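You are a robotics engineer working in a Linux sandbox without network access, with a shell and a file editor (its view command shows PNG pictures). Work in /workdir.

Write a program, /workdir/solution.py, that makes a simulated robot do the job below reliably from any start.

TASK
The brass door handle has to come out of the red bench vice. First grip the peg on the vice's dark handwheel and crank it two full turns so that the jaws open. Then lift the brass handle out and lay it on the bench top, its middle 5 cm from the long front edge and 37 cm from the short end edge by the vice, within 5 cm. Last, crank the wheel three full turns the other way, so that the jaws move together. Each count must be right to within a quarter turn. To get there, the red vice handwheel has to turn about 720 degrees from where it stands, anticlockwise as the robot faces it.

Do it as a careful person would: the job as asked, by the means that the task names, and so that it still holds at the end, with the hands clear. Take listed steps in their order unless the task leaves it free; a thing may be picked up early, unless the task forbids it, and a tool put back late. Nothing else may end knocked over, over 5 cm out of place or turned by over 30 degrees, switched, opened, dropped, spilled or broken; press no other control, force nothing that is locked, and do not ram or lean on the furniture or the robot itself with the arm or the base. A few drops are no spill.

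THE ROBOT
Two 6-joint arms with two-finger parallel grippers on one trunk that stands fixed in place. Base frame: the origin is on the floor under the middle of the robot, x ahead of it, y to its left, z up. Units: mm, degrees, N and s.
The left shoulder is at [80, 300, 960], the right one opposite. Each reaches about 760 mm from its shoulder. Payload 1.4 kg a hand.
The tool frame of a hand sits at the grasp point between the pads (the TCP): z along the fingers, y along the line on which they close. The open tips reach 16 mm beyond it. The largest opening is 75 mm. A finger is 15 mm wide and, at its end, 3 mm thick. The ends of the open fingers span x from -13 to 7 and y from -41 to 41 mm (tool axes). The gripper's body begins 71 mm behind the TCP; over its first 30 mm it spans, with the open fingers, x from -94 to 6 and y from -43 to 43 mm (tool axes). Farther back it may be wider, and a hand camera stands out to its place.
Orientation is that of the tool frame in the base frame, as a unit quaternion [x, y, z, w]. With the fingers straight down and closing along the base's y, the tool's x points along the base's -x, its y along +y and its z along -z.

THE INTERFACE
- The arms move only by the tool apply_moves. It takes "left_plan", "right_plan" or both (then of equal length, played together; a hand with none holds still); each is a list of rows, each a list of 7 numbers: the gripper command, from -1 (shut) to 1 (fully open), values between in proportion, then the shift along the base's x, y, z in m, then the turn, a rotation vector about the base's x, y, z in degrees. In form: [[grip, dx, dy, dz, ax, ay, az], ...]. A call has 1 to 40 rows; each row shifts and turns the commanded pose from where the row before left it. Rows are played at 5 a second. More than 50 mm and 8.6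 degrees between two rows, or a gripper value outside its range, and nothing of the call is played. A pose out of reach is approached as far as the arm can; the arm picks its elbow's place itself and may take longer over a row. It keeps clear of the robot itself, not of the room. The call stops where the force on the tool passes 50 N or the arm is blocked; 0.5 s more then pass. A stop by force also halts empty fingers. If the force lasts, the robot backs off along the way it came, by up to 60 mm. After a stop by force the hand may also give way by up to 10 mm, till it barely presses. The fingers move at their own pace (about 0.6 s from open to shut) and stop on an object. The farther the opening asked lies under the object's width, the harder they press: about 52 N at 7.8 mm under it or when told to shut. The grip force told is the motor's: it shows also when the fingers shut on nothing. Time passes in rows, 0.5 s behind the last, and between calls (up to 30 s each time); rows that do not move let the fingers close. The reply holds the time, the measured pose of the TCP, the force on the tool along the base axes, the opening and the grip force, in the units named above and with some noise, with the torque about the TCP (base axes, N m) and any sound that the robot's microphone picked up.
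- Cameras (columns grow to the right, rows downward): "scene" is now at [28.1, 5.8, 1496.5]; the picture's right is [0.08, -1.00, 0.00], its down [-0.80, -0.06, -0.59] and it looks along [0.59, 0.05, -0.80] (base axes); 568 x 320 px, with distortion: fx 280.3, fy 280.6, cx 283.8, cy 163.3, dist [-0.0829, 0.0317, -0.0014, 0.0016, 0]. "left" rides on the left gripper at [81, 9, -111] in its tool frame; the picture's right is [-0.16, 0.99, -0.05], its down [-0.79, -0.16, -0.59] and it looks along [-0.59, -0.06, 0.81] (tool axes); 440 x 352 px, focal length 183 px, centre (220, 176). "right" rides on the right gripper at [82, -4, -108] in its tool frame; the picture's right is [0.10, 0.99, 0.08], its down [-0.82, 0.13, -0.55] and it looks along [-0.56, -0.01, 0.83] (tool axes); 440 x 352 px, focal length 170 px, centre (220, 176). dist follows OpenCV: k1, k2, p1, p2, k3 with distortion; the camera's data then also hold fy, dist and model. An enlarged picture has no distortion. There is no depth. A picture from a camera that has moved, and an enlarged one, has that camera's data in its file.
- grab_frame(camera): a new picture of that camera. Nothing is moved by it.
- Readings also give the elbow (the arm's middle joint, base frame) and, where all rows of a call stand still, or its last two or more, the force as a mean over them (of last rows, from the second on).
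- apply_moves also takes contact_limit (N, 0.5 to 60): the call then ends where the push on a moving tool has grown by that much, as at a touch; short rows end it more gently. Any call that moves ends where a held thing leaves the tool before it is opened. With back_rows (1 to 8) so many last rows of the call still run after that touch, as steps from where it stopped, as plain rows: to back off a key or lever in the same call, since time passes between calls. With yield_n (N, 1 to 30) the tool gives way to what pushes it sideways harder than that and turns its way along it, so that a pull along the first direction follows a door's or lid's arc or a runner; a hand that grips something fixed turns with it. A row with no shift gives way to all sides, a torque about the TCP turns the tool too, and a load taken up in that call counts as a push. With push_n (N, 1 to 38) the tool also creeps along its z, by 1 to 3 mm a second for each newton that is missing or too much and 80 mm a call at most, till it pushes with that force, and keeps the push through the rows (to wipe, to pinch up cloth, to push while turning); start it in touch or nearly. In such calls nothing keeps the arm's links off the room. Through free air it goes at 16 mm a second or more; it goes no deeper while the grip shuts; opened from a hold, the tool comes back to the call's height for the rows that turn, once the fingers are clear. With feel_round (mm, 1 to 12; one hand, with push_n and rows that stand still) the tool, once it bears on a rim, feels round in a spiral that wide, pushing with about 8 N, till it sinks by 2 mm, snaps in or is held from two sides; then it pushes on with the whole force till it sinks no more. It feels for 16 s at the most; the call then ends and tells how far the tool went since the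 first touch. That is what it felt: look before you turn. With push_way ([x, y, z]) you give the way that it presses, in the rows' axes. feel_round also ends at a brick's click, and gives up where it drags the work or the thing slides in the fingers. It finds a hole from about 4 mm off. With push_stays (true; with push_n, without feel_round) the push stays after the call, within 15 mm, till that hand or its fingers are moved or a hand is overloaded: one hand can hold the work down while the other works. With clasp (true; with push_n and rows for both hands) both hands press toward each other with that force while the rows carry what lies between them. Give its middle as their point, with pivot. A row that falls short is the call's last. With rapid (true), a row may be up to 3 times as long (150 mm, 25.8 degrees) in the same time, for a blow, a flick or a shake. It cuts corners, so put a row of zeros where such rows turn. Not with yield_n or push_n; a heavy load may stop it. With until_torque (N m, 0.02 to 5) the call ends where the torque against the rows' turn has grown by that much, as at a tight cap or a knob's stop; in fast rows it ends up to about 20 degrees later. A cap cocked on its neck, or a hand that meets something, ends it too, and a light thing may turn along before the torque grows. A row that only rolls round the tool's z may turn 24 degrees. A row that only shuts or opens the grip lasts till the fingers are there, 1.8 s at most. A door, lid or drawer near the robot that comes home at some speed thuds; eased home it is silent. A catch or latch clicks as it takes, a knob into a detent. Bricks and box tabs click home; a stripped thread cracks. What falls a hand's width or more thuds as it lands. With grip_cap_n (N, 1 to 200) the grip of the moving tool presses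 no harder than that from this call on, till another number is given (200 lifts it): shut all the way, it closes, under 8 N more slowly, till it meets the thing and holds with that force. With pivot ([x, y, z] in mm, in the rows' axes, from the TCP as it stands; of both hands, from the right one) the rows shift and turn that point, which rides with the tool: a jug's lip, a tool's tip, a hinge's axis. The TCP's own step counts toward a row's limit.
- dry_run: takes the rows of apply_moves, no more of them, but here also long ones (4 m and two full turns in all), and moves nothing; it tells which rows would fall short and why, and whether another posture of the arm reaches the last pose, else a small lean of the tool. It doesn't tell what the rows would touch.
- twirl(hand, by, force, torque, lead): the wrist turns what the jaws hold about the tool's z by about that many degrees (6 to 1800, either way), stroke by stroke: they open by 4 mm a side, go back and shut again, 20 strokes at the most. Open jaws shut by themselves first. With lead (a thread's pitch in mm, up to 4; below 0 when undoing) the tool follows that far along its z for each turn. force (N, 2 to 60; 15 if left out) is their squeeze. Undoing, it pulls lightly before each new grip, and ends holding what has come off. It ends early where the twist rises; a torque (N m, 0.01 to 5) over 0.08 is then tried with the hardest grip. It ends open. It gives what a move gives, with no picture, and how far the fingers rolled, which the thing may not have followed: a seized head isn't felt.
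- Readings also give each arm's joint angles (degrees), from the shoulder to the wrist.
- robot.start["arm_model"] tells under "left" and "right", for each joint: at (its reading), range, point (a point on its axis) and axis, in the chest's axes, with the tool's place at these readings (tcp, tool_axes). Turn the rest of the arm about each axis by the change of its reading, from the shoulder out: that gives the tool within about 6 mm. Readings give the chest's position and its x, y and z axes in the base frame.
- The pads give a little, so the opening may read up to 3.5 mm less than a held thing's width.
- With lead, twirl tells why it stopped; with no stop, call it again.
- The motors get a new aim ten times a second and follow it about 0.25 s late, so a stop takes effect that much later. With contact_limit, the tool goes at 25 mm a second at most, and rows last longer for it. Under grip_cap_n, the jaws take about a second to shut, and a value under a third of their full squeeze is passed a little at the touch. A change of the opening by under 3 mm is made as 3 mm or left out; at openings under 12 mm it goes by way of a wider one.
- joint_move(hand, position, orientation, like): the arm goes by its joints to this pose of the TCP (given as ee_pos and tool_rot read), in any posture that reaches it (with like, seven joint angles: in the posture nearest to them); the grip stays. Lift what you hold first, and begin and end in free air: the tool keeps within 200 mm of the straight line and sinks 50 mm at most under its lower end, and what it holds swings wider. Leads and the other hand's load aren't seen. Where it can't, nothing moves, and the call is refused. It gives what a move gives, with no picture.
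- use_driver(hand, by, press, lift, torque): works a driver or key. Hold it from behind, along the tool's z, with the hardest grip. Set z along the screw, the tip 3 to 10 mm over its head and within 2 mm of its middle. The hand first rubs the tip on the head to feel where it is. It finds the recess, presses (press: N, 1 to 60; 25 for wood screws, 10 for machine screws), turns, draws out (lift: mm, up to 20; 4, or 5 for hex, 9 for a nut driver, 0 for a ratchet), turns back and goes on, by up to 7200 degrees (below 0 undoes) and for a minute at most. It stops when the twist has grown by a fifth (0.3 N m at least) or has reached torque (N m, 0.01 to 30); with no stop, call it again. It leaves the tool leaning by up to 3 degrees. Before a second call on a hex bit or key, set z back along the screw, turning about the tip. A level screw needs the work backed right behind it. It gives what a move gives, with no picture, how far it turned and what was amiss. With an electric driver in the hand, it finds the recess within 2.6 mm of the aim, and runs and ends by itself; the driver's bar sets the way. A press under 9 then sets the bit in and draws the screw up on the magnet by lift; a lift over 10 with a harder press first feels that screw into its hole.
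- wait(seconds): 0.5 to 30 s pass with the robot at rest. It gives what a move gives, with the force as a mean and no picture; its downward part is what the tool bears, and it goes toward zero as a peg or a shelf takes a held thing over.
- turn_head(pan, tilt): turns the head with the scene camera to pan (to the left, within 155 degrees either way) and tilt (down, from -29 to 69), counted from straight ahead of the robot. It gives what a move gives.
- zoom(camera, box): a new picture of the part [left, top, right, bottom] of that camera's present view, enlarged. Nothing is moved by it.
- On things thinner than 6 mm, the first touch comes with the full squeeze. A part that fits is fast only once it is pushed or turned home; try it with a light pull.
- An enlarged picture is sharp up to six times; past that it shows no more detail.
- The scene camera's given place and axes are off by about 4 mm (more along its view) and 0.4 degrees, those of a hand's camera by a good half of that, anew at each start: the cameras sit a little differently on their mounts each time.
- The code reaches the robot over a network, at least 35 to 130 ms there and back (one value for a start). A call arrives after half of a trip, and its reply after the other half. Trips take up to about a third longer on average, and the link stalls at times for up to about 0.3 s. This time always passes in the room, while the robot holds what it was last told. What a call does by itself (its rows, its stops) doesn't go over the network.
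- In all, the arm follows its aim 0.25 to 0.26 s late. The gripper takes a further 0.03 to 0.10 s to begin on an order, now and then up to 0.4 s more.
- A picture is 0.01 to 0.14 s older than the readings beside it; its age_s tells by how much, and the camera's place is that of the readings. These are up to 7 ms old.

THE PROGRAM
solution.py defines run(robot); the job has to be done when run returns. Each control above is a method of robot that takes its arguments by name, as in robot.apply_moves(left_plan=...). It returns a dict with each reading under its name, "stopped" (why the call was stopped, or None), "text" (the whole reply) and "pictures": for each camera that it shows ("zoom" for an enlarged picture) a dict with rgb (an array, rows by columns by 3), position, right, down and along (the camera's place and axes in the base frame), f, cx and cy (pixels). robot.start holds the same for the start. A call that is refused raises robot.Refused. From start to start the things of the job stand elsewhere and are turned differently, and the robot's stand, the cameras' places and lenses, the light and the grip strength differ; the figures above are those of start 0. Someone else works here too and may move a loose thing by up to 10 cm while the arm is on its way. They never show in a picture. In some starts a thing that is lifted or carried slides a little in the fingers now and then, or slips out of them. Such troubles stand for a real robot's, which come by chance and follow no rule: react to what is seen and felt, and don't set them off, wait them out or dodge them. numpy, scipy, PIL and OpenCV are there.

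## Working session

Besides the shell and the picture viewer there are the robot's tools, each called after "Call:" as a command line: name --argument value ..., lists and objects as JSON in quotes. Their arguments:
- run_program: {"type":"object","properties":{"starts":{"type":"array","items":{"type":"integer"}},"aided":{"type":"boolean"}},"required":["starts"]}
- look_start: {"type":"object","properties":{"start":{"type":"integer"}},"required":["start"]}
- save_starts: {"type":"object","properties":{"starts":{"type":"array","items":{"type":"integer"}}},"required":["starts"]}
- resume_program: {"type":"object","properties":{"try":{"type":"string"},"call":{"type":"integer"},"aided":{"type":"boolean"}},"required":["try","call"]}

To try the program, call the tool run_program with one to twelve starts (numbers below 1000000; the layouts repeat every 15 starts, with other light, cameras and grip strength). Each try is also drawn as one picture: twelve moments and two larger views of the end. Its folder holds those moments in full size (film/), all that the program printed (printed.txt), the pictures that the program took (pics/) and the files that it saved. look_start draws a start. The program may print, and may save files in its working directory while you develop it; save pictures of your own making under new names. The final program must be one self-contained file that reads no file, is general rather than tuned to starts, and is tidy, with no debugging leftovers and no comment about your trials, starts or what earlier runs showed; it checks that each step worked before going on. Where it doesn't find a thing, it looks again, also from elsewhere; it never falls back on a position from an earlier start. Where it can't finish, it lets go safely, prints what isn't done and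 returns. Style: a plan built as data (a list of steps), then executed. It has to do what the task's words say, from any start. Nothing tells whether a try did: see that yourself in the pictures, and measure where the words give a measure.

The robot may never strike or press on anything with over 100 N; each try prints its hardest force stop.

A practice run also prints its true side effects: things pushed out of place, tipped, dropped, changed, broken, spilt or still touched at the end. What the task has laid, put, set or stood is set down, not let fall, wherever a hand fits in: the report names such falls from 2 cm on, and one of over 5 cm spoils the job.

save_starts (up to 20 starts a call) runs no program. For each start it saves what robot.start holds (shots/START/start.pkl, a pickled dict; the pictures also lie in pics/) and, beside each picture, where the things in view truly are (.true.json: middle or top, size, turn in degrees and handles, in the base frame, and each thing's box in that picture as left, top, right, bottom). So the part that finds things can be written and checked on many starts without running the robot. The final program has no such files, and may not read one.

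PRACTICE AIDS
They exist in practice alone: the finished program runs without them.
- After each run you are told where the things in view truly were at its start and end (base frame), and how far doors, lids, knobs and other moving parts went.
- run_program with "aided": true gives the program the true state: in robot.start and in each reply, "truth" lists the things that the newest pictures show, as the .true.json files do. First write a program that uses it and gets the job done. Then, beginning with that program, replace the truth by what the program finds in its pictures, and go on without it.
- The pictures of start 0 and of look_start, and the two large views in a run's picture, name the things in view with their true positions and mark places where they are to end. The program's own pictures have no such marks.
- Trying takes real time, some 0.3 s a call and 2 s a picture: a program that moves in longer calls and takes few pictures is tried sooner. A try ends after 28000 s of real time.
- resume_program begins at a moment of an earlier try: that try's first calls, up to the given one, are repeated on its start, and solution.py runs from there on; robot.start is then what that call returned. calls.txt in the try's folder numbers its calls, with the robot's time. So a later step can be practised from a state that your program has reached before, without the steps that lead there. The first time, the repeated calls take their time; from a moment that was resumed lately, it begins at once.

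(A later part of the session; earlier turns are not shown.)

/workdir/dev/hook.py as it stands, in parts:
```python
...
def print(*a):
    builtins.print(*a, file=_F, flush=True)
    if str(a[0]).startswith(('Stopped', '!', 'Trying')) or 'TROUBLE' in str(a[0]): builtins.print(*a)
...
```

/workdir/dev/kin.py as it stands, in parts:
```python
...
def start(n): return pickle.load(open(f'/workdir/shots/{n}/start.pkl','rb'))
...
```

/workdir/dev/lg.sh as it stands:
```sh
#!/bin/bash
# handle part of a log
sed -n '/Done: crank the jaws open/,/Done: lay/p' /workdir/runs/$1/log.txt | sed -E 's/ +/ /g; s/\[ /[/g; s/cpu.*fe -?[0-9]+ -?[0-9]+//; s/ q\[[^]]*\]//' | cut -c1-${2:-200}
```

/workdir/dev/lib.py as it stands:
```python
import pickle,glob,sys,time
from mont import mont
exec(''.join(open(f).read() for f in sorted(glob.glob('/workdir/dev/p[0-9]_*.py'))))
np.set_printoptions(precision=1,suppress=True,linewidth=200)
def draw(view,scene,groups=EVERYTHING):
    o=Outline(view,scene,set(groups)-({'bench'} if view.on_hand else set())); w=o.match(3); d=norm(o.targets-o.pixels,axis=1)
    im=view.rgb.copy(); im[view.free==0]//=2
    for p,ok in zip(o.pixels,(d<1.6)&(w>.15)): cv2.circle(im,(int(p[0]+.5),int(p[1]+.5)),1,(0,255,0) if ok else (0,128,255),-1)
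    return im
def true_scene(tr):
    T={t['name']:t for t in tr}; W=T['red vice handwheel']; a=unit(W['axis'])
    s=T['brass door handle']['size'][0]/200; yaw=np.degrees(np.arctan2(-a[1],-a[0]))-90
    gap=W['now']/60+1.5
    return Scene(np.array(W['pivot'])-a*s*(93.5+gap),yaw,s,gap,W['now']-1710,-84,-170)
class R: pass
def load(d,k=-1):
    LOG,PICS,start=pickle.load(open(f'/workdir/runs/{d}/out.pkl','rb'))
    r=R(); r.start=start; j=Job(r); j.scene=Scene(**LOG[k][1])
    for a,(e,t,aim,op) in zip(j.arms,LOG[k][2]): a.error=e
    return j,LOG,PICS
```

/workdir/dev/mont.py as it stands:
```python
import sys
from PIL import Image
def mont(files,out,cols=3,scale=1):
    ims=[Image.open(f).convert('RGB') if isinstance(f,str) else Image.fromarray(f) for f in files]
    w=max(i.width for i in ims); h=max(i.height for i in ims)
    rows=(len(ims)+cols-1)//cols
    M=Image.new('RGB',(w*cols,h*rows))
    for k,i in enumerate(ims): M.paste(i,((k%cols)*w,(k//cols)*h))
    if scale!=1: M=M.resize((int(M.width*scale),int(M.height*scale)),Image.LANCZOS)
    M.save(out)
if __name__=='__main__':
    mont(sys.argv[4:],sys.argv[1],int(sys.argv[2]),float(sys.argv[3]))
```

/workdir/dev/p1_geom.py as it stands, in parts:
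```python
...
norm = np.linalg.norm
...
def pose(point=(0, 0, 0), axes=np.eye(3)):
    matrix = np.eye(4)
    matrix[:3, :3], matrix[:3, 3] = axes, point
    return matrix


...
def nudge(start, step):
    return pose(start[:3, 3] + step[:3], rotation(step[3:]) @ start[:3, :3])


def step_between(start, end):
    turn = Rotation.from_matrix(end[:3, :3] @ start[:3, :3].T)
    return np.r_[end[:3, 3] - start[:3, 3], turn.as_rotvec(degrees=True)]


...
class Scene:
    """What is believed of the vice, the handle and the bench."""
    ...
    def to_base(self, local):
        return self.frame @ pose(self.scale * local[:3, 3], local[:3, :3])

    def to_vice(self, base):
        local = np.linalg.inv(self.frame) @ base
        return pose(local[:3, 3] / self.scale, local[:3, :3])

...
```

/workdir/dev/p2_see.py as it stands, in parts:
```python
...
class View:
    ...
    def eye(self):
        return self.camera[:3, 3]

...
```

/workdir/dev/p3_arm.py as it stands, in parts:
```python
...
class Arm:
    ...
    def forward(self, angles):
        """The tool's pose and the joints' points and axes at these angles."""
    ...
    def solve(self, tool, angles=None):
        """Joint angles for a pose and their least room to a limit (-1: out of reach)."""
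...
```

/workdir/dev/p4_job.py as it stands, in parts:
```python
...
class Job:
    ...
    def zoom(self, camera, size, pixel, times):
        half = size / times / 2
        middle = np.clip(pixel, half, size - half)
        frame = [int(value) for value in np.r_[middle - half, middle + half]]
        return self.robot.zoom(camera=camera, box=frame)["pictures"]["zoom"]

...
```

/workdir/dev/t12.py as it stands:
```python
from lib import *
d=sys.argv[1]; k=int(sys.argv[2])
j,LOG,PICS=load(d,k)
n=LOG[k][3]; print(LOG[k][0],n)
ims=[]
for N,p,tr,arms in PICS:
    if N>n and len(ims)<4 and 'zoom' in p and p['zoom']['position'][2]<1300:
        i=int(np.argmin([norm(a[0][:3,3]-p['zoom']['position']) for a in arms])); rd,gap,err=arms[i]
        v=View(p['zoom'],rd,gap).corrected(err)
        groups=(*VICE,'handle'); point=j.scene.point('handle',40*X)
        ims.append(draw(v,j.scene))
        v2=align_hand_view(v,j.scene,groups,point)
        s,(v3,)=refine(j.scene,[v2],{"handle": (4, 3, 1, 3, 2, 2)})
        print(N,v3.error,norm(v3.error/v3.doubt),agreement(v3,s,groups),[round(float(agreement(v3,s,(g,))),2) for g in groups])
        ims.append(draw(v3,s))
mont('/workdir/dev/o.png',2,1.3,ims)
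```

```bash
cd /workdir/dev && sed -i "s|mont('/workdir/dev/o.png',2,1.3,ims)|mont([f'/workdir/runs/{d}/fit03.png']+ims[1::2],'/workdir/dev/o.png',3,1.0)|" t12.py && python3 t12.py 015_start9 12; cd ..; for d in runs/014_* runs/015_*; do echo $d $(grep -A1 '^<calibrate> cpu' $d/log.txt | sed -E 's/ +/ /g; s/<calibrate> cpu.* s ([0-9.]+) gap ([0-9.]+).*/|s\1 g\2/; s/agree//; s/, / /g' | tr -d '\n' | sed 's/--//g'); done
```

```text
plan_carry 41
44 [ 20.1 -20.5 -30.9  -0.2   5.3  -0.4] 6.161970291910721 0.8152610441767069 [0.78, 0.8, 0.0, 0.94]
47 [ 19.4 -20.3 -30.2  -0.5   5.4  -0.3] 6.04681304283635 0.8458333333333333 [0.87, 0.78, 0.0, 0.93]
runs/014_start1 |s1.017 g29.4 err [-5.4 7.2 0.3 0. -2.9 0.7] [0.3 0.93 0.83 0.69 0.72]|s1.017 g41.4 err [-5. -4.5 2.2 3.2 0.4 -1.4] [0.92 0.91 0.0 0.0 0.79]|s1.017 g41.4 err [-4.5 7.2 1.9 0.3 -2.1 0.4] [0.4 0.97 0.88 0.6 0.76]
runs/014_start2 |s0.991 g30.2 err [-2.9 -1.7 -3.2 -0.8 0.5 2.5] [0.45 0.95 0.96 0.65 0.62]|s0.991 g42.3 err [-7.7 7.2 10.3 -2.9 -3.1 1.9] [0.79 0.62 0.0 0.0 0.88]|s0.991 g42.3 err [-2.8 -1.5 -3.2 -0.9 0.9 2.2] [0.3 0.96 0.92 0.63 0.97]
runs/014_start3 |s1.036 g29.4 err [-2.4 4.1 3.6 -3.8 -0. 2.1] [0.35 0.95 0.81 0.57 0.78]|s1.036 g41.4 err [ 7.4 -7.4 -1.8 -1.8 -0.3 2.3] [0.83 0.88 0.0 0.0 0.89]|s1.036 g41.4 err [-2.2 3.3 3.5 -2.5 -0.2 2.2] [0.4 0.99 0.85 0.67 0.81]
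runs/015_start10 |s0.997 g32.8 err [-1.8 2.8 -0.7 0.3 0.4 0.2] [0.3 0.96 0.9 0.64 0.76]|s0.997 g44.8 err [-7.9 2.6 13.5 0.9 -3.8 0.7] [0.78 0.88 0.0 0.0 0.88]|s0.997 g44.8 err [-0.9 3.8 -0.3 0. 0.4 0.1] [0.4 0.96 0.89 0.68 0.91]
runs/015_start11 |s0.989 g29.6 err [ 1.3 -4.1 -1.8 4.4 -1.6 -1.8] [0.45 0.88 0.89 0.63 0.76]|s0.989 g41.6 err [-6.5 -9.4 8. 0.5 -0.6 0.9] [0.75 0.74 0.0 0.0 0.9]|s0.989 g41.6 err [ 1.8 -5.4 -1.7 4.5 -1.6 -1.3] [0.5 0.93 0.85 0.63 0.88]
runs/015_start13 |s0.998 g29.8 err [-6.4 3.6 -3.3 -1.8 -0.1 -0.8] [0.5 0.9 0.88 0.36 0.71]|s0.998 g41.8 err [ 9. -4.8 -5.7 -4.2 1.4 2.4] [0.76 0.87 0.0 0.0 0.88]|s0.998 g41.8 err [11.2 -2.8 -2.6 -2.1 -0. 2.7] [0.85 0.82 0.2 0.0 0.91]|s0.998 g41.8 err [-5.3 4.1 -1.6 -2.9 1.5 -0.7] [0.4 0.94 0.83 0.48 0.76]
runs/015_start19 |s1.014 g30.0 err [-0.7 -3.8 -0.3 -3.2 2.3 1. ] [0.35 0.98 0.74 0.69 0.71]|s1.014 g42.0 err [ -2.5 -12.1 -2.5 -2.2 1.7 0.4] [0.75 0.84 0.0 0.0 0.89]|s1.014 g42.0 err [-1.1 -4.7 0.2 -2.4 2. 1.2] [0.4 0.96 1.0 0.57 0.88]
runs/015_start27 |s0.982 g30.1 err [-3.3 1.4 -3.3 1.7 0.2 -2.9] [0.4 0.96 0.96 0.31 0.85]|s0.982 g42.0 err [-6.9 -3.1 3.9 -3.2 1.5 1.3] [0.68 0.72 0.0 0.0 0.9]|s0.982 g42.0 err [-9.4 1.1 -2.2 1.8 -3.3 1. ] [0.12 0.0 0.0 0.0 0.7]|s0.982 g42.0 err [-3.3 0.4 -2.3 0.3 2. -2.5] [0.35 0.93 0.88 0.58 0.86]
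runs/015_start30 |s0.998 g30.0 err [ 1.7 -1.7 0.5 1.4 -0.2 1.5] [0.35 0.96 0.92 0.71 0.67]|s0.998 g42.0 err [ -7. -12. 3. -1.2 0.8 0.8] [0.73 0.82 0.92 0.29 0.86]|s0.998 g42.0 err [ 1.9 -1.5 0.3 2. -0. 1.3] [0.35 0.99 0.96 0.67 0.92]
runs/015_start6 |s0.984 g30.0 err [-3. -2.3 -4.2 3.4 0.7 -1.4] [0.6 0.91 0.9 0.6 0.77]|s0.984 g42.0 err [-12.6 -2.9 12.6 -0.7 -1. -1.6] [0.79 0.72 0.0 0.0 0.78]|s0.984 g41.9 err [-2.2 -2. -4.5 3.2 0.6 -1.7] [0.5 0.98 0.86 0.63 0.93]
runs/015_start7 |s0.984 g29.7 err [-4.3 -0.2 -4.1 1. 2. -0.6] [0.45 0.9 0.86 0.26 0.89]|s0.984 g41.6 err [ 1.4 -5.6 -0.7 -1.4 1.8 1.3] [0.85 0.73 0.0 0.0 0.88]|s0.984 g41.7 err [-3.5 0.4 -2.5 0.3 3.1 -1. ] [0.6 0.96 0.97 0.62 0.93]
runs/015_start8 |s1.021 g29.1 err [-4. 8.8 1.9 -2.4 -1. 0.4] [0.3 0.98 0.91 0.52 0.77]|s1.021 g41.2 err [ 6.9 -1. 5.8 1.6 0.8 -0.2] [0.81 0.87 0.0 0.0 0.71]|s1.021 g41.2 err [-2.6 10.3 3.8 -1.9 -0.6 -0.1] [0.35 0.96 0.88 0.63 0.99]
runs/015_start9 |s1.046 g30.1 err [-1.6 0. 3.4 -2.8 -5.7 0. ] [0.45 0.98 0.75 0.36 0.78]
```

View /workdir/dev/o.png

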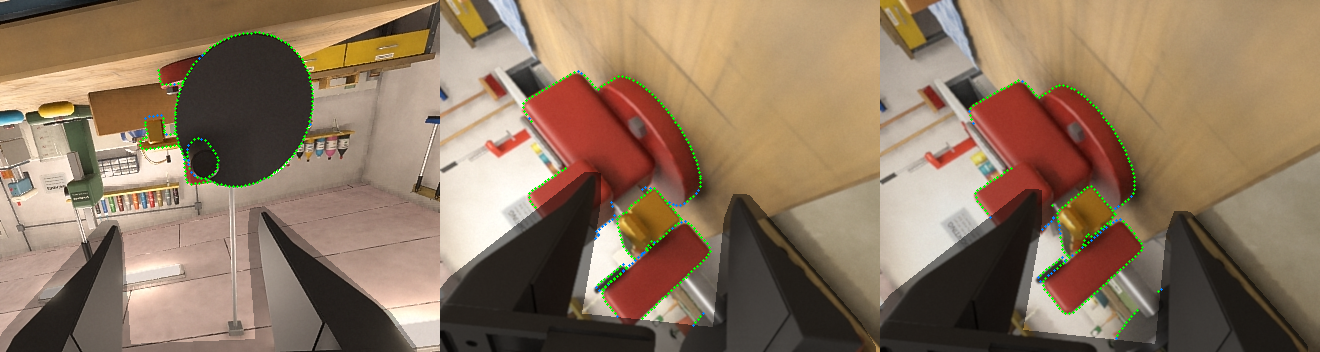

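```bash
cd /workdir/dev && cat > t13.py <<'EOF'
from lib import *
import os
rows=[]
for d in sorted(os.listdir('/workdir/runs')):
    if d[:3]<'012': continue
    try: j,LOG,PICS=load(d)
    except Exception as e: continue
    ts=true_scene(j.robot.start['truth'])
    for name,sc,arms,N in LOG:
        if name!='calibrate': continue
        s=Scene(**sc)
        p=[p for p in PICS if p[0]==N][0]
        i=int(np.argmin([norm(a[0][:3,3]-p[1]['zoom']['position']) for a in p[3]]))
        rd=p[3][i][0]; tool=nudge(rd,arms[i][0]); true=ts.to_base(s.to_vice(tool)); e=step_between(rd,true)
        rows.append((d,i,rd,e))
        #print(d,i,e, np.r_[e[:3]@rd[:3,:3],e[3:]@rd[:3,:3]])
A=[];b=[]
for d,i,rd,e in rows:
    t=e[:3]@rd[:3,:3]; w=np.radians(e[3:]@rd[:3,:3])
    A.append(np.array([np.cross(w,v) for v in np.eye(3)]).T); b.append(t)
A=np.vstack(A); b=np.concatenate(b); r=np.linalg.lstsq(A,b,rcond=None)[0]
print(len(rows),'lever',r,'rms',b.reshape(-1,3).std(0),b.reshape(-1,3).mean(0),'->',(b-A@r).reshape(-1,3).std(0),(b-A@r).reshape(-1,3).mean(0))
print('rot std tool',np.std([e[3:]@rd[:3,:3] for d,i,rd,e in rows],0))
for L in (0,80,120,160,200,240): print(L,np.sqrt(np.mean((b-A@[0,0,L])**2)))
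print(np.abs(b-A@r).reshape(-1,3).max(0))
EOF
python3 t13.py
```

```text
52 lever [ 4.4 11.2 85.6] rms [6.1 5.  7.2] [ 1.9 -2.7 -4.5] -> [4.7 5.2 7.3] [ 1.8 -2.8 -4.4]
rot std tool [1.5 1.8 2.6]
0 6.959967186890833
80 6.675208619029896
120 6.722427479260186
160 6.894899861696583
200 7.183609731486277
240 7.5752785578059605
[ 9.8 16.  21.9]
```

```bash
cd /workdir/dev && cat >> t13.py <<'EOF'
D=[]
for d,i,rd,e in rows:
    a=j.arms[i]; a.error=np.zeros(6); q,_=a.solve(rd); reached,points,axes=a.forward(q)
    J=np.c_[np.radians(np.cross(axes,reached[:3,3]-points)),axes].T
    dq=np.linalg.solve(J,e); D.append(dq)
    if d[:3]>'013': print(d,i,e,dq)
print(np.std(D,0),np.mean(D,0))
EOF
python3 t13.py | tail -42 | sed -E 's/ +/ /g'
```

```text
240 7.5752785578059605
[ 9.8 16. 21.9]
014_start1 0 [-6.2 3.5 3.7 0. -2.9 0.1] [ 0.1 -1.7 3.5 -4.1 0.6 -1. ]
014_start1 1 [-9.3 -5. 5.2 3.2 0.3 -2. ] [-0.3 -2.5 1.7 0.8 -0.1 3.7]
014_start1 0 [-5.5 3.4 5.5 0.3 -2.1 -0.2] [-0. -1.9 2.4 -1.8 0.1 -1.2]
014_start2 0 [-2.8 -0.5 1.6 -0.8 0.5 2.2] [ 0.7 -1. 1.4 -1. 2.5 2. ]
014_start2 1 [-8.1 6.6 15.6 -2.9 -3.1 1.7] [ 1.8 -2.5 2.9 -3.1 2.1 -3.7]
014_start2 0 [-2.7 -0.1 1.6 -0.9 0.9 2. ] [ 0.5 -1. 1.1 -0.6 2.1 2.1]
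014_start3 0 [-9.4 1.5 9.6 -3.8 -0. 2. ] [-0.1 -3. 3.1 -2.9 0.7 4.5]
014_start3 1 [-1.7 -7.2 4.2 -1.8 -0.3 2.1] [-0.8 -1.7 1.8 -0.3 -1.6 -3.1]
014_start3 0 [-9.2 0.5 9.8 -2.5 -0.2 2. ] [ 0.4 -3.3 2.8 -1.8 1.4 3.5]
015_start10 0 [-7.3 2.6 -4. 0.3 0.4 0.1] [ 0.6 -0.8 1.6 0. 0.6 0.5]
015_start10 1 [-9.6 -0.5 11.2 0.9 -3.8 0.6] [ 0.2 -3.7 6.2 -6.1 -0.1 -0.6]
015_start10 0 [-6.6 3.4 -3.5 0. 0.4 0.1] [ 0.4 -1. 1.6 0.1 0.3 0.6]
015_start11 0 [ 2.5 0.2 -2.3 4.4 -1.6 -2.5] [ 0.1 0.3 -1.7 3.5 -1. -5.7]
015_start11 1 [-7.3 -8. 8. 0.5 -0.6 0.2] [-0.5 -3. 2.8 -0.7 -0.7 -0.3]
015_start11 0 [ 2.9 -0.7 -2.1 4.5 -1.6 -2. ] [ 0.4 0.2 -1.8 3.5 -0.2 -5.5]
015_start13 0 [-13.2 7.9 3. -1.8 -0.1 -1.1] [-1. -2.4 4.4 -3.3 -2.5 1. ]
015_start13 1 [ 1.2 -1.2 0.6 -4.2 1.4 2.1] [ 0.1 0.5 -1.5 2.6 0. -4.1]
015_start13 1 [ 2.9 0.6 3.6 -2.1 -0. 2.4] [ 0.7 1.9 -4.8 4.8 1.5 -3.2]
015_start13 0 [-12.1 8.4 4.6 -2.9 1.5 -1. ] [-1.5 -2.4 3.5 -1.9 -3.5 2.5]
015_start19 0 [-2.6 0.9 1.3 -3.2 2.3 1.6] [-0.3 -0.4 1. -1.4 0.1 4.4]
015_start19 1 [-1.9 -8.1 -0.8 -2.2 1.7 0.9] [-0.8 -0.4 -0.5 2.8 -0.8 -2. ]
015_start19 0 [-3.1 0.1 1.7 -2.4 2. 1.7] [ 0. -0.7 0.8 -0.7 0.8 3.7]
015_start27 0 [-0.1 4.5 -8.2 1.7 0.2 -2.6] [-1.1 0.7 -0.6 1.8 -3.1 -2.6]
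015_start27 1 [-2.3 -3.7 -0.2 -3.2 1.5 1.6] [-0.2 -0.3 -0.4 2.3 -0.3 -3.2]
015_start27 1 [-4.6 -2.3 -6.9 1.9 -3.3 1.3] [-1.4 -3.3 6.9 -7.2 -3.2 -1. ]
015_start27 0 [-0.4 3.6 -7. 0.3 2. -2.2] [-1.4 0.7 -0.9 2.3 -3.7 -0.3]
015_start30 0 [ 0.4 4.4 -4.7 1.4 -0.2 2. ] [ 0.2 1.1 -0.3 0.1 2.5 0. ]
015_start30 1 [-7.4 -4.8 -2.1 -1.2 0.8 1.3] [-0.4 -1.3 1.6 0.8 -0.8 -1.7]
015_start30 0 [ 0.6 4.4 -4.9 2. -0. 1.8] [ 0.3 1.2 -0.5 0.5 2.4 -0.4]
015_start6 0 [ 4.9 4.8 -12.8 3.4 0.7 -1.1] [-0.5 1.6 -2.3 4.2 -0.6 -3.9]
015_start6 1 [-3. 1. 4.9 -0.7 -1. -1.2] [ 0.9 -0.4 0.2 -0.3 2.4 0.2]
015_start6 0 [ 5.5 5.2 -12.9 3.2 0.6 -1.3] [-0.8 1.8 -2.2 3.9 -1.4 -3.9]
015_start7 0 [ -2.2 1.4 -11.4 1. 2. -0.6] [-0.3 0.8 -0.3 2. -0.7 -0.6]
015_start7 1 [ 5. -7.3 -7.2 -1.4 1.8 1.4] [-1.4 1. -1.3 2.2 -2.3 -1.7]
015_start7 0 [-1.6 2.1 -9.6 0.3 3.1 -0.9] [-0.8 0.6 -1.1 3.5 -1.8 0.2]
015_start8 0 [-12.6 5.7 2.8 -2.4 -1. 0.6] [-0.4 -2.9 5.6 -5.5 -0.4 2.1]
015_start8 1 [-1.2 -3.6 6.8 1.6 0.8 -0. ] [-0.8 -1. -0.9 2.3 -1.5 1.3]
015_start8 0 [-11.3 7.2 4.8 -1.9 -0.6 0.1] [-0.8 -2.9 4.6 -3.6 -1.3 1.4]
015_start9 0 [-22.1 0.9 20.2 -2.7 -5.7 0.4] [ 1.1 -6.3 8.5 -9. 1.3 1.2]
[1.1 1.8 2.5 3. 2. 3.2] [ 0.1 -1. 1.4 -0.5 0.2 0.4]
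```

```bash
cd /workdir && dev/lg.sh 015_start13 150 | sed -n '/<lift_handle>/,$p' | head -42; echo; dev/lg.sh 015_start27 150 | sed -n '/<lift_handle>/,$p' | grep -vE '^ #(7|8|9)' | head -30; cd dev; cat > t14.py <<'EOF'
from lib import *
for d in sys.argv[1:]:
    j,LOG,PICS=load(d); ts=true_scene(j.robot.start['truth']); last=None
    for N,p,tr,arms in PICS:
        for t in tr or []:
            if t['name']=='brass door handle':
                k=(tuple(np.round(t['middle'])))
                if k!=last: print(d,N,ts.to_vice(pose(t['middle']))[:3,3],{a:b for a,b in t.items() if a not in('name','box','middle')})
                last=k
EOF
python3 t14.py 015_start13 015_start27 | cut -c1-200
```

```text
<lift_handle>  h[1.3 -33.8 9.9 -0. -0.7 0.9] hb[688.3 -119.6 935.6] 
 #60 r t115 n12 p[516.7 -266.4 1070.5] lag[0. 0. 0. 0. 0. 0.] F[0.8 0.1 0.8] M[-4. 2. -2.] gap 0.0 ('STOP', 'stopped in row 9 (right hand): the held t
<lay_handle> TROUBLE the handle slipped out of the fingers
Trying again: the handle slipped out of the fingers
 #61 r t117 n3 p[516.7 -266.1 1070.4] lag[0. -0.3 0.1 0. 0. 0. ] F[-0.4 0. 0.4] M[0. 1. -2.] gap 12.0 
 #62 r t119 n10 p[465.9 -272.7 1107.5] lag[-1.8 0.2 6. 0.1 -0.6 -0.2] F[0.4 -1.1 -2.6] M[-1. -5. 8.] gap 12.0 
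<let_go>  h[142.9 -25.7 152.4 -5.3 5.3 -0.2] hb[583.2 -214.3 1077.9] 
 #63 r t122 n13 p[306.5 -518.2 1049.1] lag[0.5 -0.6 0.1 0.2 0.2 -0.1] F[0.8 1. -0.1] M[-2. 8. -5.] gap 74.8 
 #67 l t126 n4 p[271.6 551.1 1045.8] lag[0.5 1.8 3.4 0.6 0. 0.3] F[0.9 -0.2 0.9] M[-2. 4. -3.] gap 75.0 
 #68 r t127 n4 p[242.2 -572.5 1049.6] lag[-0.2 -2.8 -0.4 0. 0.6 -0.1] F[-0.9 4.4 -4.3] M[-6. -4. -7.] gap 74.8 
 #72 l t131 n4 p[200. 598. 1045.9] lag[-0.6 1.2 3.3 0.3 0.4 0.5] F[1.3 2.2 1.8] M[-5. 0. 0.] gap 75.0 
 #73 r t132 n4 p[165.5 -610.1 1048.9] lag[-1. -2.9 0.3 0.1 0.4 -0.3] F[1.2 2.6 -0.7] M[5. -2. -7.] gap 74.8 
<find_handle>  h[158.5 -5.6 -43. 174.7 41.5 1.8] hb[583.6 -239.7 882.8] 
 err [1.2 -0.7 0.2 -0.1 -0.2 0. ] agree [0.89, 0.47, 0.0, 0.58, 0.97]
<plan_carry>  h[158.5 -5.6 -43. 174.7 41.5 1.8] hb[583.6 -239.7 882.8] 
 carry right 0 24 25 [-70.7 0. 70.7] [70.7 0. 70.7]
 #77 r t141 n24 p[557.5 -295.2 930.2] lag[2. 1.3 -1.5 0.4 -0. 0.5] F[-7.5 2. -2.8] M[-3. -4. -9.] gap 74.8 
<calibrate>  h[156.6 -5.4 -42.3 173.8 43. 3.1] hb[585.2 -238.6 883.6] 
 err [11.2 -2.8 -2.6 -2.1 -0. 2.7] agree [0.85, 0.82, 0.2, 0.0, 0.91]
 #80 r t144 n4 p[569.1 -273.3 911. ] lag[1.4 -0.5 -2.6 -0.6 0. -0. ] F[-7. 2.3 -2.4] M[6. -4. 2.] gap 41.9 
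 #81 r t145 n1 p[570.9 -274.2 910.3] lag[0.8 -0.1 -4. -0.4 0.1 0.1] F[1.6 -0.9 -0.4] M[5. 3. 8.] gap 41.9 
 #82 r t146 n4 p[582.5 -250.5 887.4] lag[-0.5 1.7 -10.2 -0.3 0.6 0.1] F[-5.3 -0.2 2.4] M[7. 6. 7.] gap 41.9 
 #83 r t147 n1 p[582.7 -250.4 887. ] lag[-2. 3.2 -16.3 -0.4 1. 0.4] F[-0.8 -3.3 4.9] M[-4. -13. 0.] gap 41.9 
 #84 r t148 n1 p[582.7 -250.4 886.6] lag[-3.5 4.8 -22.1 -0.6 1.5 0.8] F[3.2 -3.9 9.5] M[-14. -5. 4.] gap 42.0 
 #85 r t149 n1 p[582.5 -250.2 886.3] lag[-4.8 6.2 -27.7 -0.6 2.1 1.2] F[-1.1 -4.1 8.9] M[-2. 15. 15.] gap 42.0 
 #86 r t150 n4 p[582.2 -249.9 886.2] lag[-4.5 5.9 -27.6 -0.7 2.1 1. ] F[-0.7 -2.3 8.2] M[-19. 31. 6.] gap 23.6 
<grip_handle>  h[156.6 -5.4 -42.3 173.8 43. 3.1] hb[585.2 -238.6 883.6] 
 #87 r t152 n4 p[576.3 -244.8 890.7] lag[1.4 0.8 -2.2 -0.4 -0.2 0.5] F[-7.2 -0.2 -2.7] M[20. -11. 0.] gap 23.6 
 #88 r t152 n2 p[575.6 -247.3 895. ] lag[5.7 0.4 8.3 0.1 -2.1 0.4] F[3.3 -0.1 -1.7] M[4. 6. -5.] gap 23.6 
 #89 r t154 n2 p[578.3 -248.8 897.1] lag[7.2 1. 17.6 0.8 -3.2 0.4] F[-5.2 1. -4.8] M[-3. -2. -4.] gap 23.6 
 #90 r t154 n1 p[579.9 -249. 899.4] lag[7.6 1.5 25. 1.3 -4. 0.3] F[-3. 0.8 -4.3] M[-5. 0. -1.] gap 23.6 
 #91 r t155 n1 p[582.8 -248.2 911.1] lag[5.4 1.2 21.1 1.2 -3.2 0.2] F[12.8 -2.4 -2. ] M[3. 2. 2.] gap 23.6 
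 #92 r t156 n1 p[580.7 -248.1 910.5] lag[6. 0.9 20.2 1.1 -3.2 0.2] F[3.9 -0.2 -0.7] M[-3. 6. 0.] gap 23.6 
 #93 r t159 n12 p[583.2 -248.2 1027.4] lag[0. 0. 0. 0. 0. 0.] F[-0.4 -0.9 -1.5] M[-2. -6. 5.] gap 23.6 ('STOP', None, 't: 158.7\nleft_ee_pos: [206.1, 
<lift_handle>  h[156.6 -5.4 -42.3 173.8 43. 3.1] hb[585.2 -238.6 883.6] 
 #94 r t160 n4 p[523.5 -252.5 1038.3] lag[3.8 0. 9.1 0.1 -1.7 -0. ] F[8.9 -1.2 0.9] M[-3. 7. 11.] gap 23.6 
 #95 r t161 n1 p[522.2 -253.8 1033.4] lag[3.5 0.3 4.1 -0.1 -1.1 0.2] F[0. -0.3 -2.7] M[-3. 4. -4.] gap 23.6 
 #96 r t163 n9 p[519.5 -254. 917.8] lag[6.2 0.5 -3. 0. -0.5 0.2] F[-0.2 0.2 1.4] M[2. 15. -2.] gap 23.6 
 #97 r t164 n1 p[518.5 -253.5 903.7] lag[8.8 0.2 -0.6 -0.1 -0.6 0.4] F[-7.3 0.5 -2.5] M[6. -11. -3.] gap 23.6 
 #98 r t165 n3 p[515.1 -253.8 888.7] lag[6.4 0.1 -5.5 -0.1 -0.2 0.3] F[-0.4 -0.8 -0.2] M[2. 11. -1.] gap 23.6 
 #99 r t166 n2 p[519.2 -253.8 888.2] lag[2.3 0.1 -15. -0. 1.2 0.4] F[-0.2 -1.2 3.8] M[-12. 32. -1.] gap 23.6 
 #100 r t167 n3 p[522.9 -252.9 888.8] lag[-1.4 -0.8 -15.6 -0. 2.1 0.3] F[-0.6 0.3 1.7] M[-2. 15. -3.] gap 35.5 

<lift_handle>  h[1.2 -33.4 10. 0.1 -0.4 0.3] hb[664.6 -152.9 950.8] 
 #58 r t115 n12 p[441.1 -328.8 1065.5] lag[5.6 -3.2 17.8 -0.6 -3.7 0.1] F[2.7 0.5 -1.7] M[0. 14. -2.] gap 23.3 
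 #59 r t116 n2 p[441. -329.5 1062.3] lag[3.5 -4.3 6.6 -0.9 -1.6 -0.3] F[-1.1 0.3 0.2] M[10. 3. 1.] gap 23.3 
 #60 r t117 n2 p[441.7 -331.3 1060. ] lag[0.8 -3.7 -2.9 -0.6 0.5 -0.9] F[0.5 -0.7 2.6] M[7. 5. 2.] gap 23.3 
 #61 r t119 n9 p[475.2 -340.5 1009.4] lag[-32.7 5.5 -75.9 5.1 15.8 -1.1] F[-2.6 0.7 8.7] M[-66. -48. -13.] gap 23.3 
 #62 r t121 n7 p[430.4 -330.5 899.9] lag[0. 0. 0. 0. 0. 0.] F[-0.5 -0.2 -0.5] M[-5. -4. 1.] gap 0.0 ('STOP', 'stopped in row 5 (right hand): the held 
<lay_handle> TROUBLE the handle slipped out of the fingers
Trying again: the handle slipped out of the fingers
 #63 r t122 n3 p[432.8 -332.6 903. ] lag[-2.4 2.1 -3.1 0.4 0.7 0.4] F[0.5 0. -0.1] M[-2. -3. 2.] gap 12.1 
 #64 r t125 n10 p[386.7 -337.1 951.8] lag[0.7 -0.7 5.1 -0.3 -0.5 0.2] F[0.5 0.8 -2.3] M[-2. -8. 2.] gap 12.1 
<let_go>  h[215.9 -37.3 -49.8 -13.6 -4.9 -1.2] hb[496.5 -280.2 892. ] 
 #65 r t128 n11 p[293.9 -531.5 1047.6] lag[1.3 0.3 1.4 -0. 0.4 -0.3] F[-2.6 4.5 -4.2] M[-7. -2. -6.] gap 74.8 
 #69 l t131 n4 p[273.5 550.8 1046.9] lag[-1.4 2.3 2.1 0.3 0.6 0.4] F[-0.5 -1. -0.2] M[1. 0. 4.] gap 74.6 
<find_handle>  h[248.8 82. -43. -0.6 -0.6 -77.6] hb[543.5 -392.2 898.7] 
 err [0.1 -0.2 0.7 0.1 -0. -0. ] agree [0.89, 0.79, 0.79, 0.67, 0.68]
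<plan_carry>  h[248.8 82. -43. -0.6 -0.6 -77.6] hb[543.5 -392.2 898.7] 
 carry right 0 24 54 [-70.7 0. -70.7] [70.7 0. -70.7]
<calibrate>  h[246. 82.8 -43. -0.6 -2.7 -77.6] hb[546.1 -391.2 898.7] 
 err [-9.4 1.1 -2.2 1.8 -3.3 1. ] agree [0.12, 0.0, 0.0, 0.0, 0.7]
<grip_handle>  h[246. 82.8 -43. -0.6 -2.7 -77.6] hb[546.1 -391.2 898.7] 
<lift_handle>  h[246. 82.8 -43. -0.6 -2.7 -77.6] hb[546.1 -391.2 898.7] 
 #100 r t173 n10 p[500. -286.3 1057.5] lag[7.2 -0.4 10.1 0.2 -2.8 0.5] F[-10.1 2.1 -9.7] M[0. -4. -6.] gap 11.2 
 #101 r t176 n9 p[498.5 -287.2 937.5] lag[8.7 0.5 9.3 0.3 -3.2 0.4] F[1.2 0.9 0.1] M[-2. 11. -1.] gap 11.2 
 #102 r t176 n1 p[499.6 -284.3 934.9] lag[9.1 1.2 9.7 0.4 -3.2 0.6] F[1.5 0.9 0. ] M[-8. 14. -5.] gap 11.2 
 #103 r t178 n5 p[493. -283.7 915. ] lag[7.4 0.9 0.1 0.4 -1.4 0.3] F[-1.2 1.4 0.4] M[-2. 5. -6.] gap 11.2 
 #104 r t179 n2 p[500.4 -283.1 911.9] lag[0. 0.3 -6.8 0.1 0.2 0. ] F[-0.3 0.5 1.6] M[-1. 3. 0.] gap 11.2 
 #105 r t180 n2 p[503.8 -283.4 911.5] lag[-3.4 0.6 -16.4 0.2 1.2 0. ] F[4. -0.4 8. ] M[-28. 41. -9.] gap 11.2 
 #106 r t182 n3 p[503.6 -282.6 912.2] lag[-3.2 -0.2 -17.1 0.1 1.3 0. ] F[-0.4 0.5 0.3] M[3. 0. -1.] gap 23.1 
 #107 r t185 n11 p[468.1 -307.3 962.3] lag[1.1 -1.4 6.6 -0. -1.2 0.1] F[-0.1 1.2 -2.8] M[-5. -1. -4.] gap 23.1 
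<let_go>  h[207. -29.9 -41.6 0.9 0.9 -0.1] hb[507.8 -280.5 900.1] Traceback (most recent call last):
  File "/workdir/dev/t14.py", line 7, in <module>
    k=(tuple(np.round(t['middle'])))
                      ~^^^^^^^^^^
KeyError: 'middle'
```

```bash
cd /workdir/dev; sed -i "s/t\['middle'\]/t.get('middle',t.get('position',t.get('pos')))/g" t14.py; python3 - <<'EOF'
import pickle
LOG,PICS,start=pickle.load(open('/workdir/runs/015_start13/out.pkl','rb'))
print([t for t in start['truth'] if 'handle' in t['name']])
EOF
grep -h 'held' ../runs/015_start13/log.txt | cut -c130-500; ls ../runs/015_start27/film; sed -n 56,64p ../runs/015_start27/calls.txt | cut -c1-200; cat ../runs/015_start27/printed.txt
```

```text
[{'name': 'brass door handle', 'centre': [690.0, -125.0, 942.0], 'size': [200.0, 28.0, 34.0], 'yaw': 39.0, 'tilt': 0, 'foot_top_z': [925.0, 959.0]}]
-41.] ('STOP', 'stopped in row 9 (right hand): the held thing left the tool; the commanded pose is now the measured one', 't: 115.2\nleft_ee_pos: [336.6, 484.8, 1050.3]\nleft_tool_rot: [-0.292, 0.919, 0.089, 0.25]\nleft_force: [0.5, -0.9, 0.5]\nleft_moment: [-0.02, 0.02, 0.0]\nleft_finger_gap: 75.0\nleft_grasp_force: 0.1\nleft_j')
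00_0s.png
01_14s.png
02_45s.png
03_68s.png
04_93s.png
05_111s.png
06_134s.png
07_154s.png
08_185s.png
09_218s.png
10_278s.png
11_297s.png
56 110.5 s apply_moves
57 111.3 s apply_moves
58 115.1 s apply_moves
59 116.0 s apply_moves
60 117.0 s apply_moves
61 119.3 s apply_moves
62 121.2 s apply_moves
63 122.5 s apply_moves
64 125.1 s apply_moves
<lay_handle> TROUBLE the handle slipped out of the fingers
Trying again: the handle slipped out of the fingers
```

```bash
cd /workdir/dev; sed -i "s/t.get('middle',t.get('position',t.get('pos')))/t['centre']/g; s/'middle')})/'centre','size')})/" t14.py; python3 t14.py 015_start13 015_start27 | cut -c1-200; cat > ../solution.py <<'EOF'
def run(robot):
    r=robot.zoom(camera="scene",box=[200,40,484,200])
    print([t for t in r['truth'] if 'handle' in t['name']])
    r=robot.grab_frame(camera="right")
    print(r['right_finger_gap'], r['right_force'], r['right_moment'])
EOF
```

```text
015_start13 1 [ -0.3 -21.6  10. ] {'yaw': 39.0, 'tilt': 0, 'foot_top_z': [925.0, 959.0]}
015_start13 35 [ -0.4 -33.   10. ] {'yaw': 39.0, 'tilt': 0, 'foot_top_z': [925.0, 959.0]}
015_start13 65 [155.6  -3.7 -43. ] {'yaw': 67.0, 'tilt': 180, 'foot_top_z': [872.0, 906.0]}
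015_start13 105 [207.6 -34.8 -43. ] {'yaw': 38.0, 'tilt': 180, 'foot_top_z': [872.0, 906.0]}
015_start27 2 [ -0.3 -21.6  10. ] {'yaw': 38.0, 'tilt': 0, 'foot_top_z': [929.0, 963.0]}
015_start27 37 [  0.3 -33.6  10. ] {'yaw': 38.0, 'tilt': 0, 'foot_top_z': [929.0, 963.0]}
015_start27 67 [248.1  90.1 -45. ] {'yaw': -40.0, 'tilt': 101, 'foot_top_z': [874.0, 908.0]}
015_start27 109 [192.7 -16.6 -46. ] {'yaw': 39.0, 'tilt': 90, 'foot_top_z': [876.0, 904.0]}
```

Call:
resume_program --try "015_start27" --call 58 --aided true

```text
start 27: the program crashed; ended at 115 s after 2 calls; force stops 0; side effects: brass handle is still touched; picture: runs/016_start27/film.png
truly, at the start (base frame, mm): red vice handwheel middle [609.0, -79.0, 939.0], turned to 1740.0 degrees (shut 0.0, open 3600.0); brass door handle middle [680.0, -160.0, 946.0], turned 38.0 degrees; main bench top [178.0, -1025.0, 876.0], turned -142.0 degrees; spanners drawer middle [608.0, -323.0, 741.0], slid to 0.0 (shut 0.0, open 340.0); screwdrivers drawer middle [204.0, -643.0, 741.0], slid to 0.0 (shut 0.0, open 340.0); red vice jaw middle [674.0, -153.0, 953.0], slid to 29.0 (shut 0.0, open 60.0); skate wheel middle [608.0, -572.0, 888.0], turned 5.0 degrees; skate wheel bearing middle [608.0, -572.0, 903.0], slid to 0.0 (shut 0.0, open 7.0)
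truly, at the end (base frame, mm): red vice handwheel middle [602.0, -70.0, 938.0], turned to 2455.2 degrees (shut 0.0, open 3600.0); brass door handle middle [490.0, -372.0, 964.0], turned -45.0 degrees; main bench top [178.0, -1025.0, 876.0], turned -142.0 degrees; red vice jaw middle [666.0, -143.0, 953.0], slid to 40.9 (shut 0.0, open 60.0); oak batten middle [760.0, -385.0, 911.0], turned -133.0 degrees; spanners drawer middle [608.0, -323.0, 741.0], slid to 0.0 (shut 0.0, open 340.0)
truly, parts that move: red vice handwheel turns from 0 (shut) to 3600 (open) degrees: 1740 at the start, 1740 to 2455.2 on the way, 2455.2 at the end; spanners drawer slides from 0 (shut) to 340 (open) mm: 0 at the start, 0 to 0 on the way, 0 at the end; screwdrivers drawer slides from 0 (shut) to 340 (open) mm: 0 at the start, 0 to 0 on the way, 0 at the end; red vice jaw slides from 0 (shut) to 60 (open) mm: 29 at the start, 29 to 40.9 on the way, 40.9 at the end; skate wheel bearing slides from 0 (shut) to 7 (open) mm: 0 at the start, 0 to 0 on the way, 0 at the end
[{'name': 'brass door handle', 'centre': [490.0, -372.0, 964.0], 'size': [200.0, 28.0, 34.0], 'yaw': -45.0, 'tilt': 85, 'foot_top_z': [873.0, 1056.0]}]
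Traceback (most recent call last):
  File "solution.py", line 5, in run
    print(r['right_finger_gap'], r['right_force'], r['right_moment'])
          ~^^^^^^^^^^^^^^^^^^^^
KeyError: 'right_finger_gap'
```

```bash
cd /workdir; ls runs/016_start27/pics runs/016_start27/film | tail -22; python3 dev/mont.py dev/o.png 2 1.0 $(ls runs/016_start27/pics/*zoom.png | tail -1) $(ls runs/016_start27/pics/*right.png | tail -1); dev/lg.sh 015_start27 150 | sed -n '/<grip_handle>/,/<lift_handle>/p' | head -16
```

```text
runs/016_start27/film:
00_0s.png
01_5s.png
02_21s.png
03_30s.png
04_45s.png
05_52s.png
06_68s.png
07_77s.png
08_93s.png
09_99s.png
10_111s.png
11_115s.png

runs/016_start27/pics:
075_zoom.json
075_zoom.png
076_right.json
076_right.png
<grip_handle>  h[1.2 -33.4 10. 0.1 -0.4 0.3] hb[664.6 -152.9 950.8] 
 #46 r t102 n2 p[605.9 -208.2 961.1] lag[4.5 -6. 1.1 -0.5 -0.3 -0.6] F[-6.8 -0.7 -0.9] M[3. -11. 1.] gap 41.8 
 #47 r t102 n1 p[606.5 -210.8 962.1] lag[4.2 -7.7 1. -0.8 -0.3 -1.1] F[-6.3 -0.6 0.2] M[11. -11. 2.] gap 41.8 
 #48 r t103 n1 p[606.8 -212.6 962.7] lag[3.8 -8.1 0.4 -0.7 -0.3 -1.4] F[-4.9 -0.1 -1.1] M[5. 4. 4.] gap 41.8 
 #49 r t104 n2 p[605. -215.5 972.5] lag[5.6 -5.1 8.7 -0.6 -1.6 -1.2] F[-3.5 -1.1 -1.9] M[3. -1. 9.] gap 41.8 
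 #50 r t105 n1 p[604.6 -216.7 973.5] lag[7.1 -2.3 13.8 0.1 -2.5 -0.7] F[-4.7 -1.8 -2.3] M[-1. 1. 6.] gap 41.8 
 #51 r t106 n1 p[604.5 -217.3 974.1] lag[8.6 0.8 18.6 0.7 -3.5 -0.3] F[-8. -1.8 -3.7] M[-6. 8. 1.] gap 41.8 
 #52 r t106 n1 p[604. -214.8 975. ] lag[10.6 1.3 22.6 1.3 -4.7 -0.3] F[-1.6 -0.2 -3.6] M[-12. 8. -1.] gap 41.8 
 #53 r t107 n2 p[602.6 -215.7 982. ] lag[12. 2.2 35.3 1.6 -5.8 -0.3] F[-3.7 -0.5 -5.2] M[-10. 8. -1.] gap 41.8 
 #54 r t108 n2 p[606.5 -214.1 993.7] lag[11.1 2.4 37.9 2. -6.5 -0.3] F[-1.1 -0.4 -4.1] M[-11. 8. -3.] gap 41.8 
 #55 r t109 n1 p[607.9 -212.4 1000.8] lag[9.6 1.2 35.7 1.9 -6.4 -0.4] F[-1.8 -1. -3.5] M[-18. 18. 4.] gap 41.8 
 #56 r t110 n5 p[609.9 -209.6 1045.6] lag[7.5 -1.7 35.6 2. -6.2 -0.6] F[6.2 3.3 -1.2] M[-19. 21. -3.] gap 41.1 
 #57 r t111 n1 p[607.1 -212.6 1043.2] lag[7.4 -2. 37.1 2.1 -6.4 -0.5] F[2.5 1.2 -1.8] M[-16. 23. 2.] gap 41.1 
<lift_handle>  h[1.2 -33.4 10. 0.1 -0.4 0.3] hb[664.6 -152.9 950.8] 
<grip_handle>  h[246. 82.8 -43. -0.6 -2.7 -77.6] hb[546.1 -391.2 898.7] 
 #94 r t164 n4 p[534.3 -386.5 920.1] lag[9.7 -3. 15.4 -0.6 -2.5 -0.2] F[-3.1 0.7 -4.3] M[-5. -3. -3.] gap 11.2 
```

View /workdir/dev/o.png

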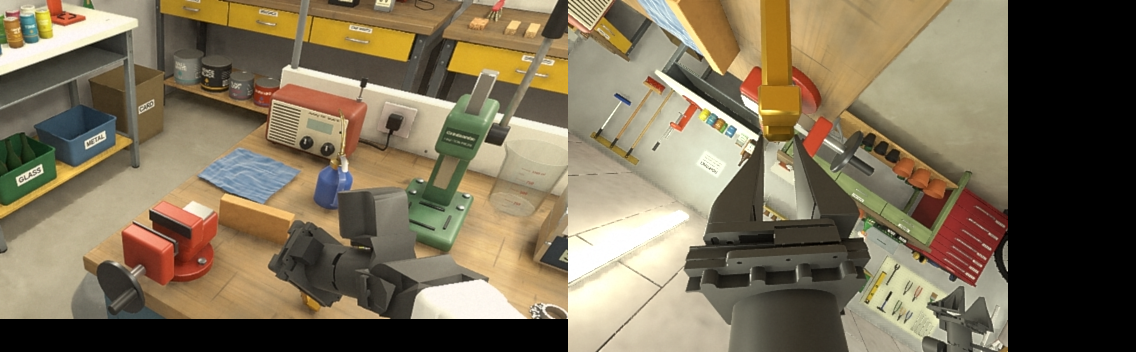

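```bash
cd /workdir; cat > solution.py <<'EOF'
def run(robot):
    for i in range(12):
        r=robot.apply_moves(right_plan=[[-1,-0.166/12,-0.117/12,0,0,0,0]])
        p=robot.grab_frame(camera="right")
        print(r['t'],r['right_ee_pos'],r['right_finger_gap'],r['right_grasp_force'],[(t['centre'],t['yaw'],t['tilt']) for t in p['truth'] if 'handle' in t['name']])
EOF
```

```text
(no output)
```

Call:
resume_program --try "015_start27" --call 57 --aided true

```text
start 27: the program ran to its end; ended at 122 s after 24 calls; force stops 0; side effects: brass handle is still touched; picture: runs/017_start27/film.png
truly, at the start (base frame, mm): red vice handwheel middle [609.0, -79.0, 939.0], turned to 1740.0 degrees (shut 0.0, open 3600.0); brass door handle middle [680.0, -160.0, 946.0], turned 38.0 degrees; main bench top [178.0, -1025.0, 876.0], turned -142.0 degrees; spanners drawer middle [608.0, -323.0, 741.0], slid to 0.0 (shut 0.0, open 340.0); screwdrivers drawer middle [204.0, -643.0, 741.0], slid to 0.0 (shut 0.0, open 340.0); red vice jaw middle [674.0, -153.0, 953.0], slid to 29.0 (shut 0.0, open 60.0); skate wheel middle [608.0, -572.0, 888.0], turned 5.0 degrees; skate wheel bearing middle [608.0, -572.0, 903.0], slid to 0.0 (shut 0.0, open 7.0)
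truly, at the end (base frame, mm): red vice handwheel middle [602.0, -70.0, 938.0], turned to 2455.2 degrees (shut 0.0, open 3600.0); brass door handle middle [528.0, -320.0, 1004.0], turned 6.0 degrees; main bench top [178.0, -1025.0, 876.0], turned -142.0 degrees; red vice jaw middle [666.0, -143.0, 953.0], slid to 40.9 (shut 0.0, open 60.0); second skate wheel bearing middle [521.0, -624.0, 903.0], slid to 0.0 (shut 0.0, open 7.0); spanners drawer middle [608.0, -323.0, 741.0], slid to 0.0 (shut 0.0, open 340.0); oak batten middle [760.0, -385.0, 911.0], turned -133.0 degrees; skate wheel middle [521.0, -624.0, 888.0], turned 108.0 degrees
truly, parts that move: red vice handwheel turns from 0 (shut) to 3600 (open) degrees: 1740 at the start, 1740 to 2455.2 on the way, 2455.2 at the end; spanners drawer slides from 0 (shut) to 340 (open) mm: 0 at the start, 0 to 0 on the way, 0 at the end; screwdrivers drawer slides from 0 (shut) to 340 (open) mm: 0 at the start, 0 to 0 on the way, 0 at the end; red vice jaw slides from 0 (shut) to 60 (open) mm: 29 at the start, 29 to 40.9 on the way, 40.9 at the end; skate wheel bearing slides from 0 (shut) to 7 (open) mm: 0 at the start, 0 to 0 on the way, 0 at the end; second skate wheel bearing slides from 0 (shut) to 7 (open) mm: 0 at the start, 0 to 0 on the way, 0 at the end
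112.5 [600.2, -219.4, 1039.8] 38.9 56.8 [([667.0, -170.0, 1031.0], 36.0, 13)]
113.3 [586.0, -229.5, 1042.2] 38.9 56.6 [([653.0, -180.0, 1034.0], 36.0, 13)]
114.1 [571.8, -239.7, 1040.4] 38.9 56.9 [([638.0, -191.0, 1032.0], 36.0, 13)]
115.0 [558.1, -249.9, 1041.5] 38.9 56.6 [([625.0, -200.0, 1034.0], 36.0, 13)]
115.8 [544.1, -259.3, 1043.1] 38.9 56.4 [([611.0, -210.0, 1036.0], 36.0, 12)]
116.6 [530.9, -269.3, 1046.0] 38.9 56.4 [([598.0, -220.0, 1039.0], 35.0, 12)]
117.4 [517.1, -279.1, 1046.0] 38.9 56.4 [([584.0, -230.0, 1039.0], 35.0, 12)]
118.2 [504.5, -288.8, 1047.7] 38.9 57.0 [([571.0, -240.0, 1041.0], 35.0, 12)]
119.0 [490.6, -298.7, 1049.6] 38.9 56.6 [([558.0, -250.0, 1044.0], 35.0, 12)]
120.4 [475.2, -308.1, 1046.4] 27.7 55.8 [([552.0, -301.0, 998.0], 6.0, 57)]
121.2 [463.9, -317.4, 1052.0] 27.5 56.0 [([541.0, -310.0, 1006.0], 6.0, 56)]
122.0 [450.3, -327.1, 1050.7] 27.5 55.4 [([528.0, -320.0, 1004.0], 6.0, 56)]
```

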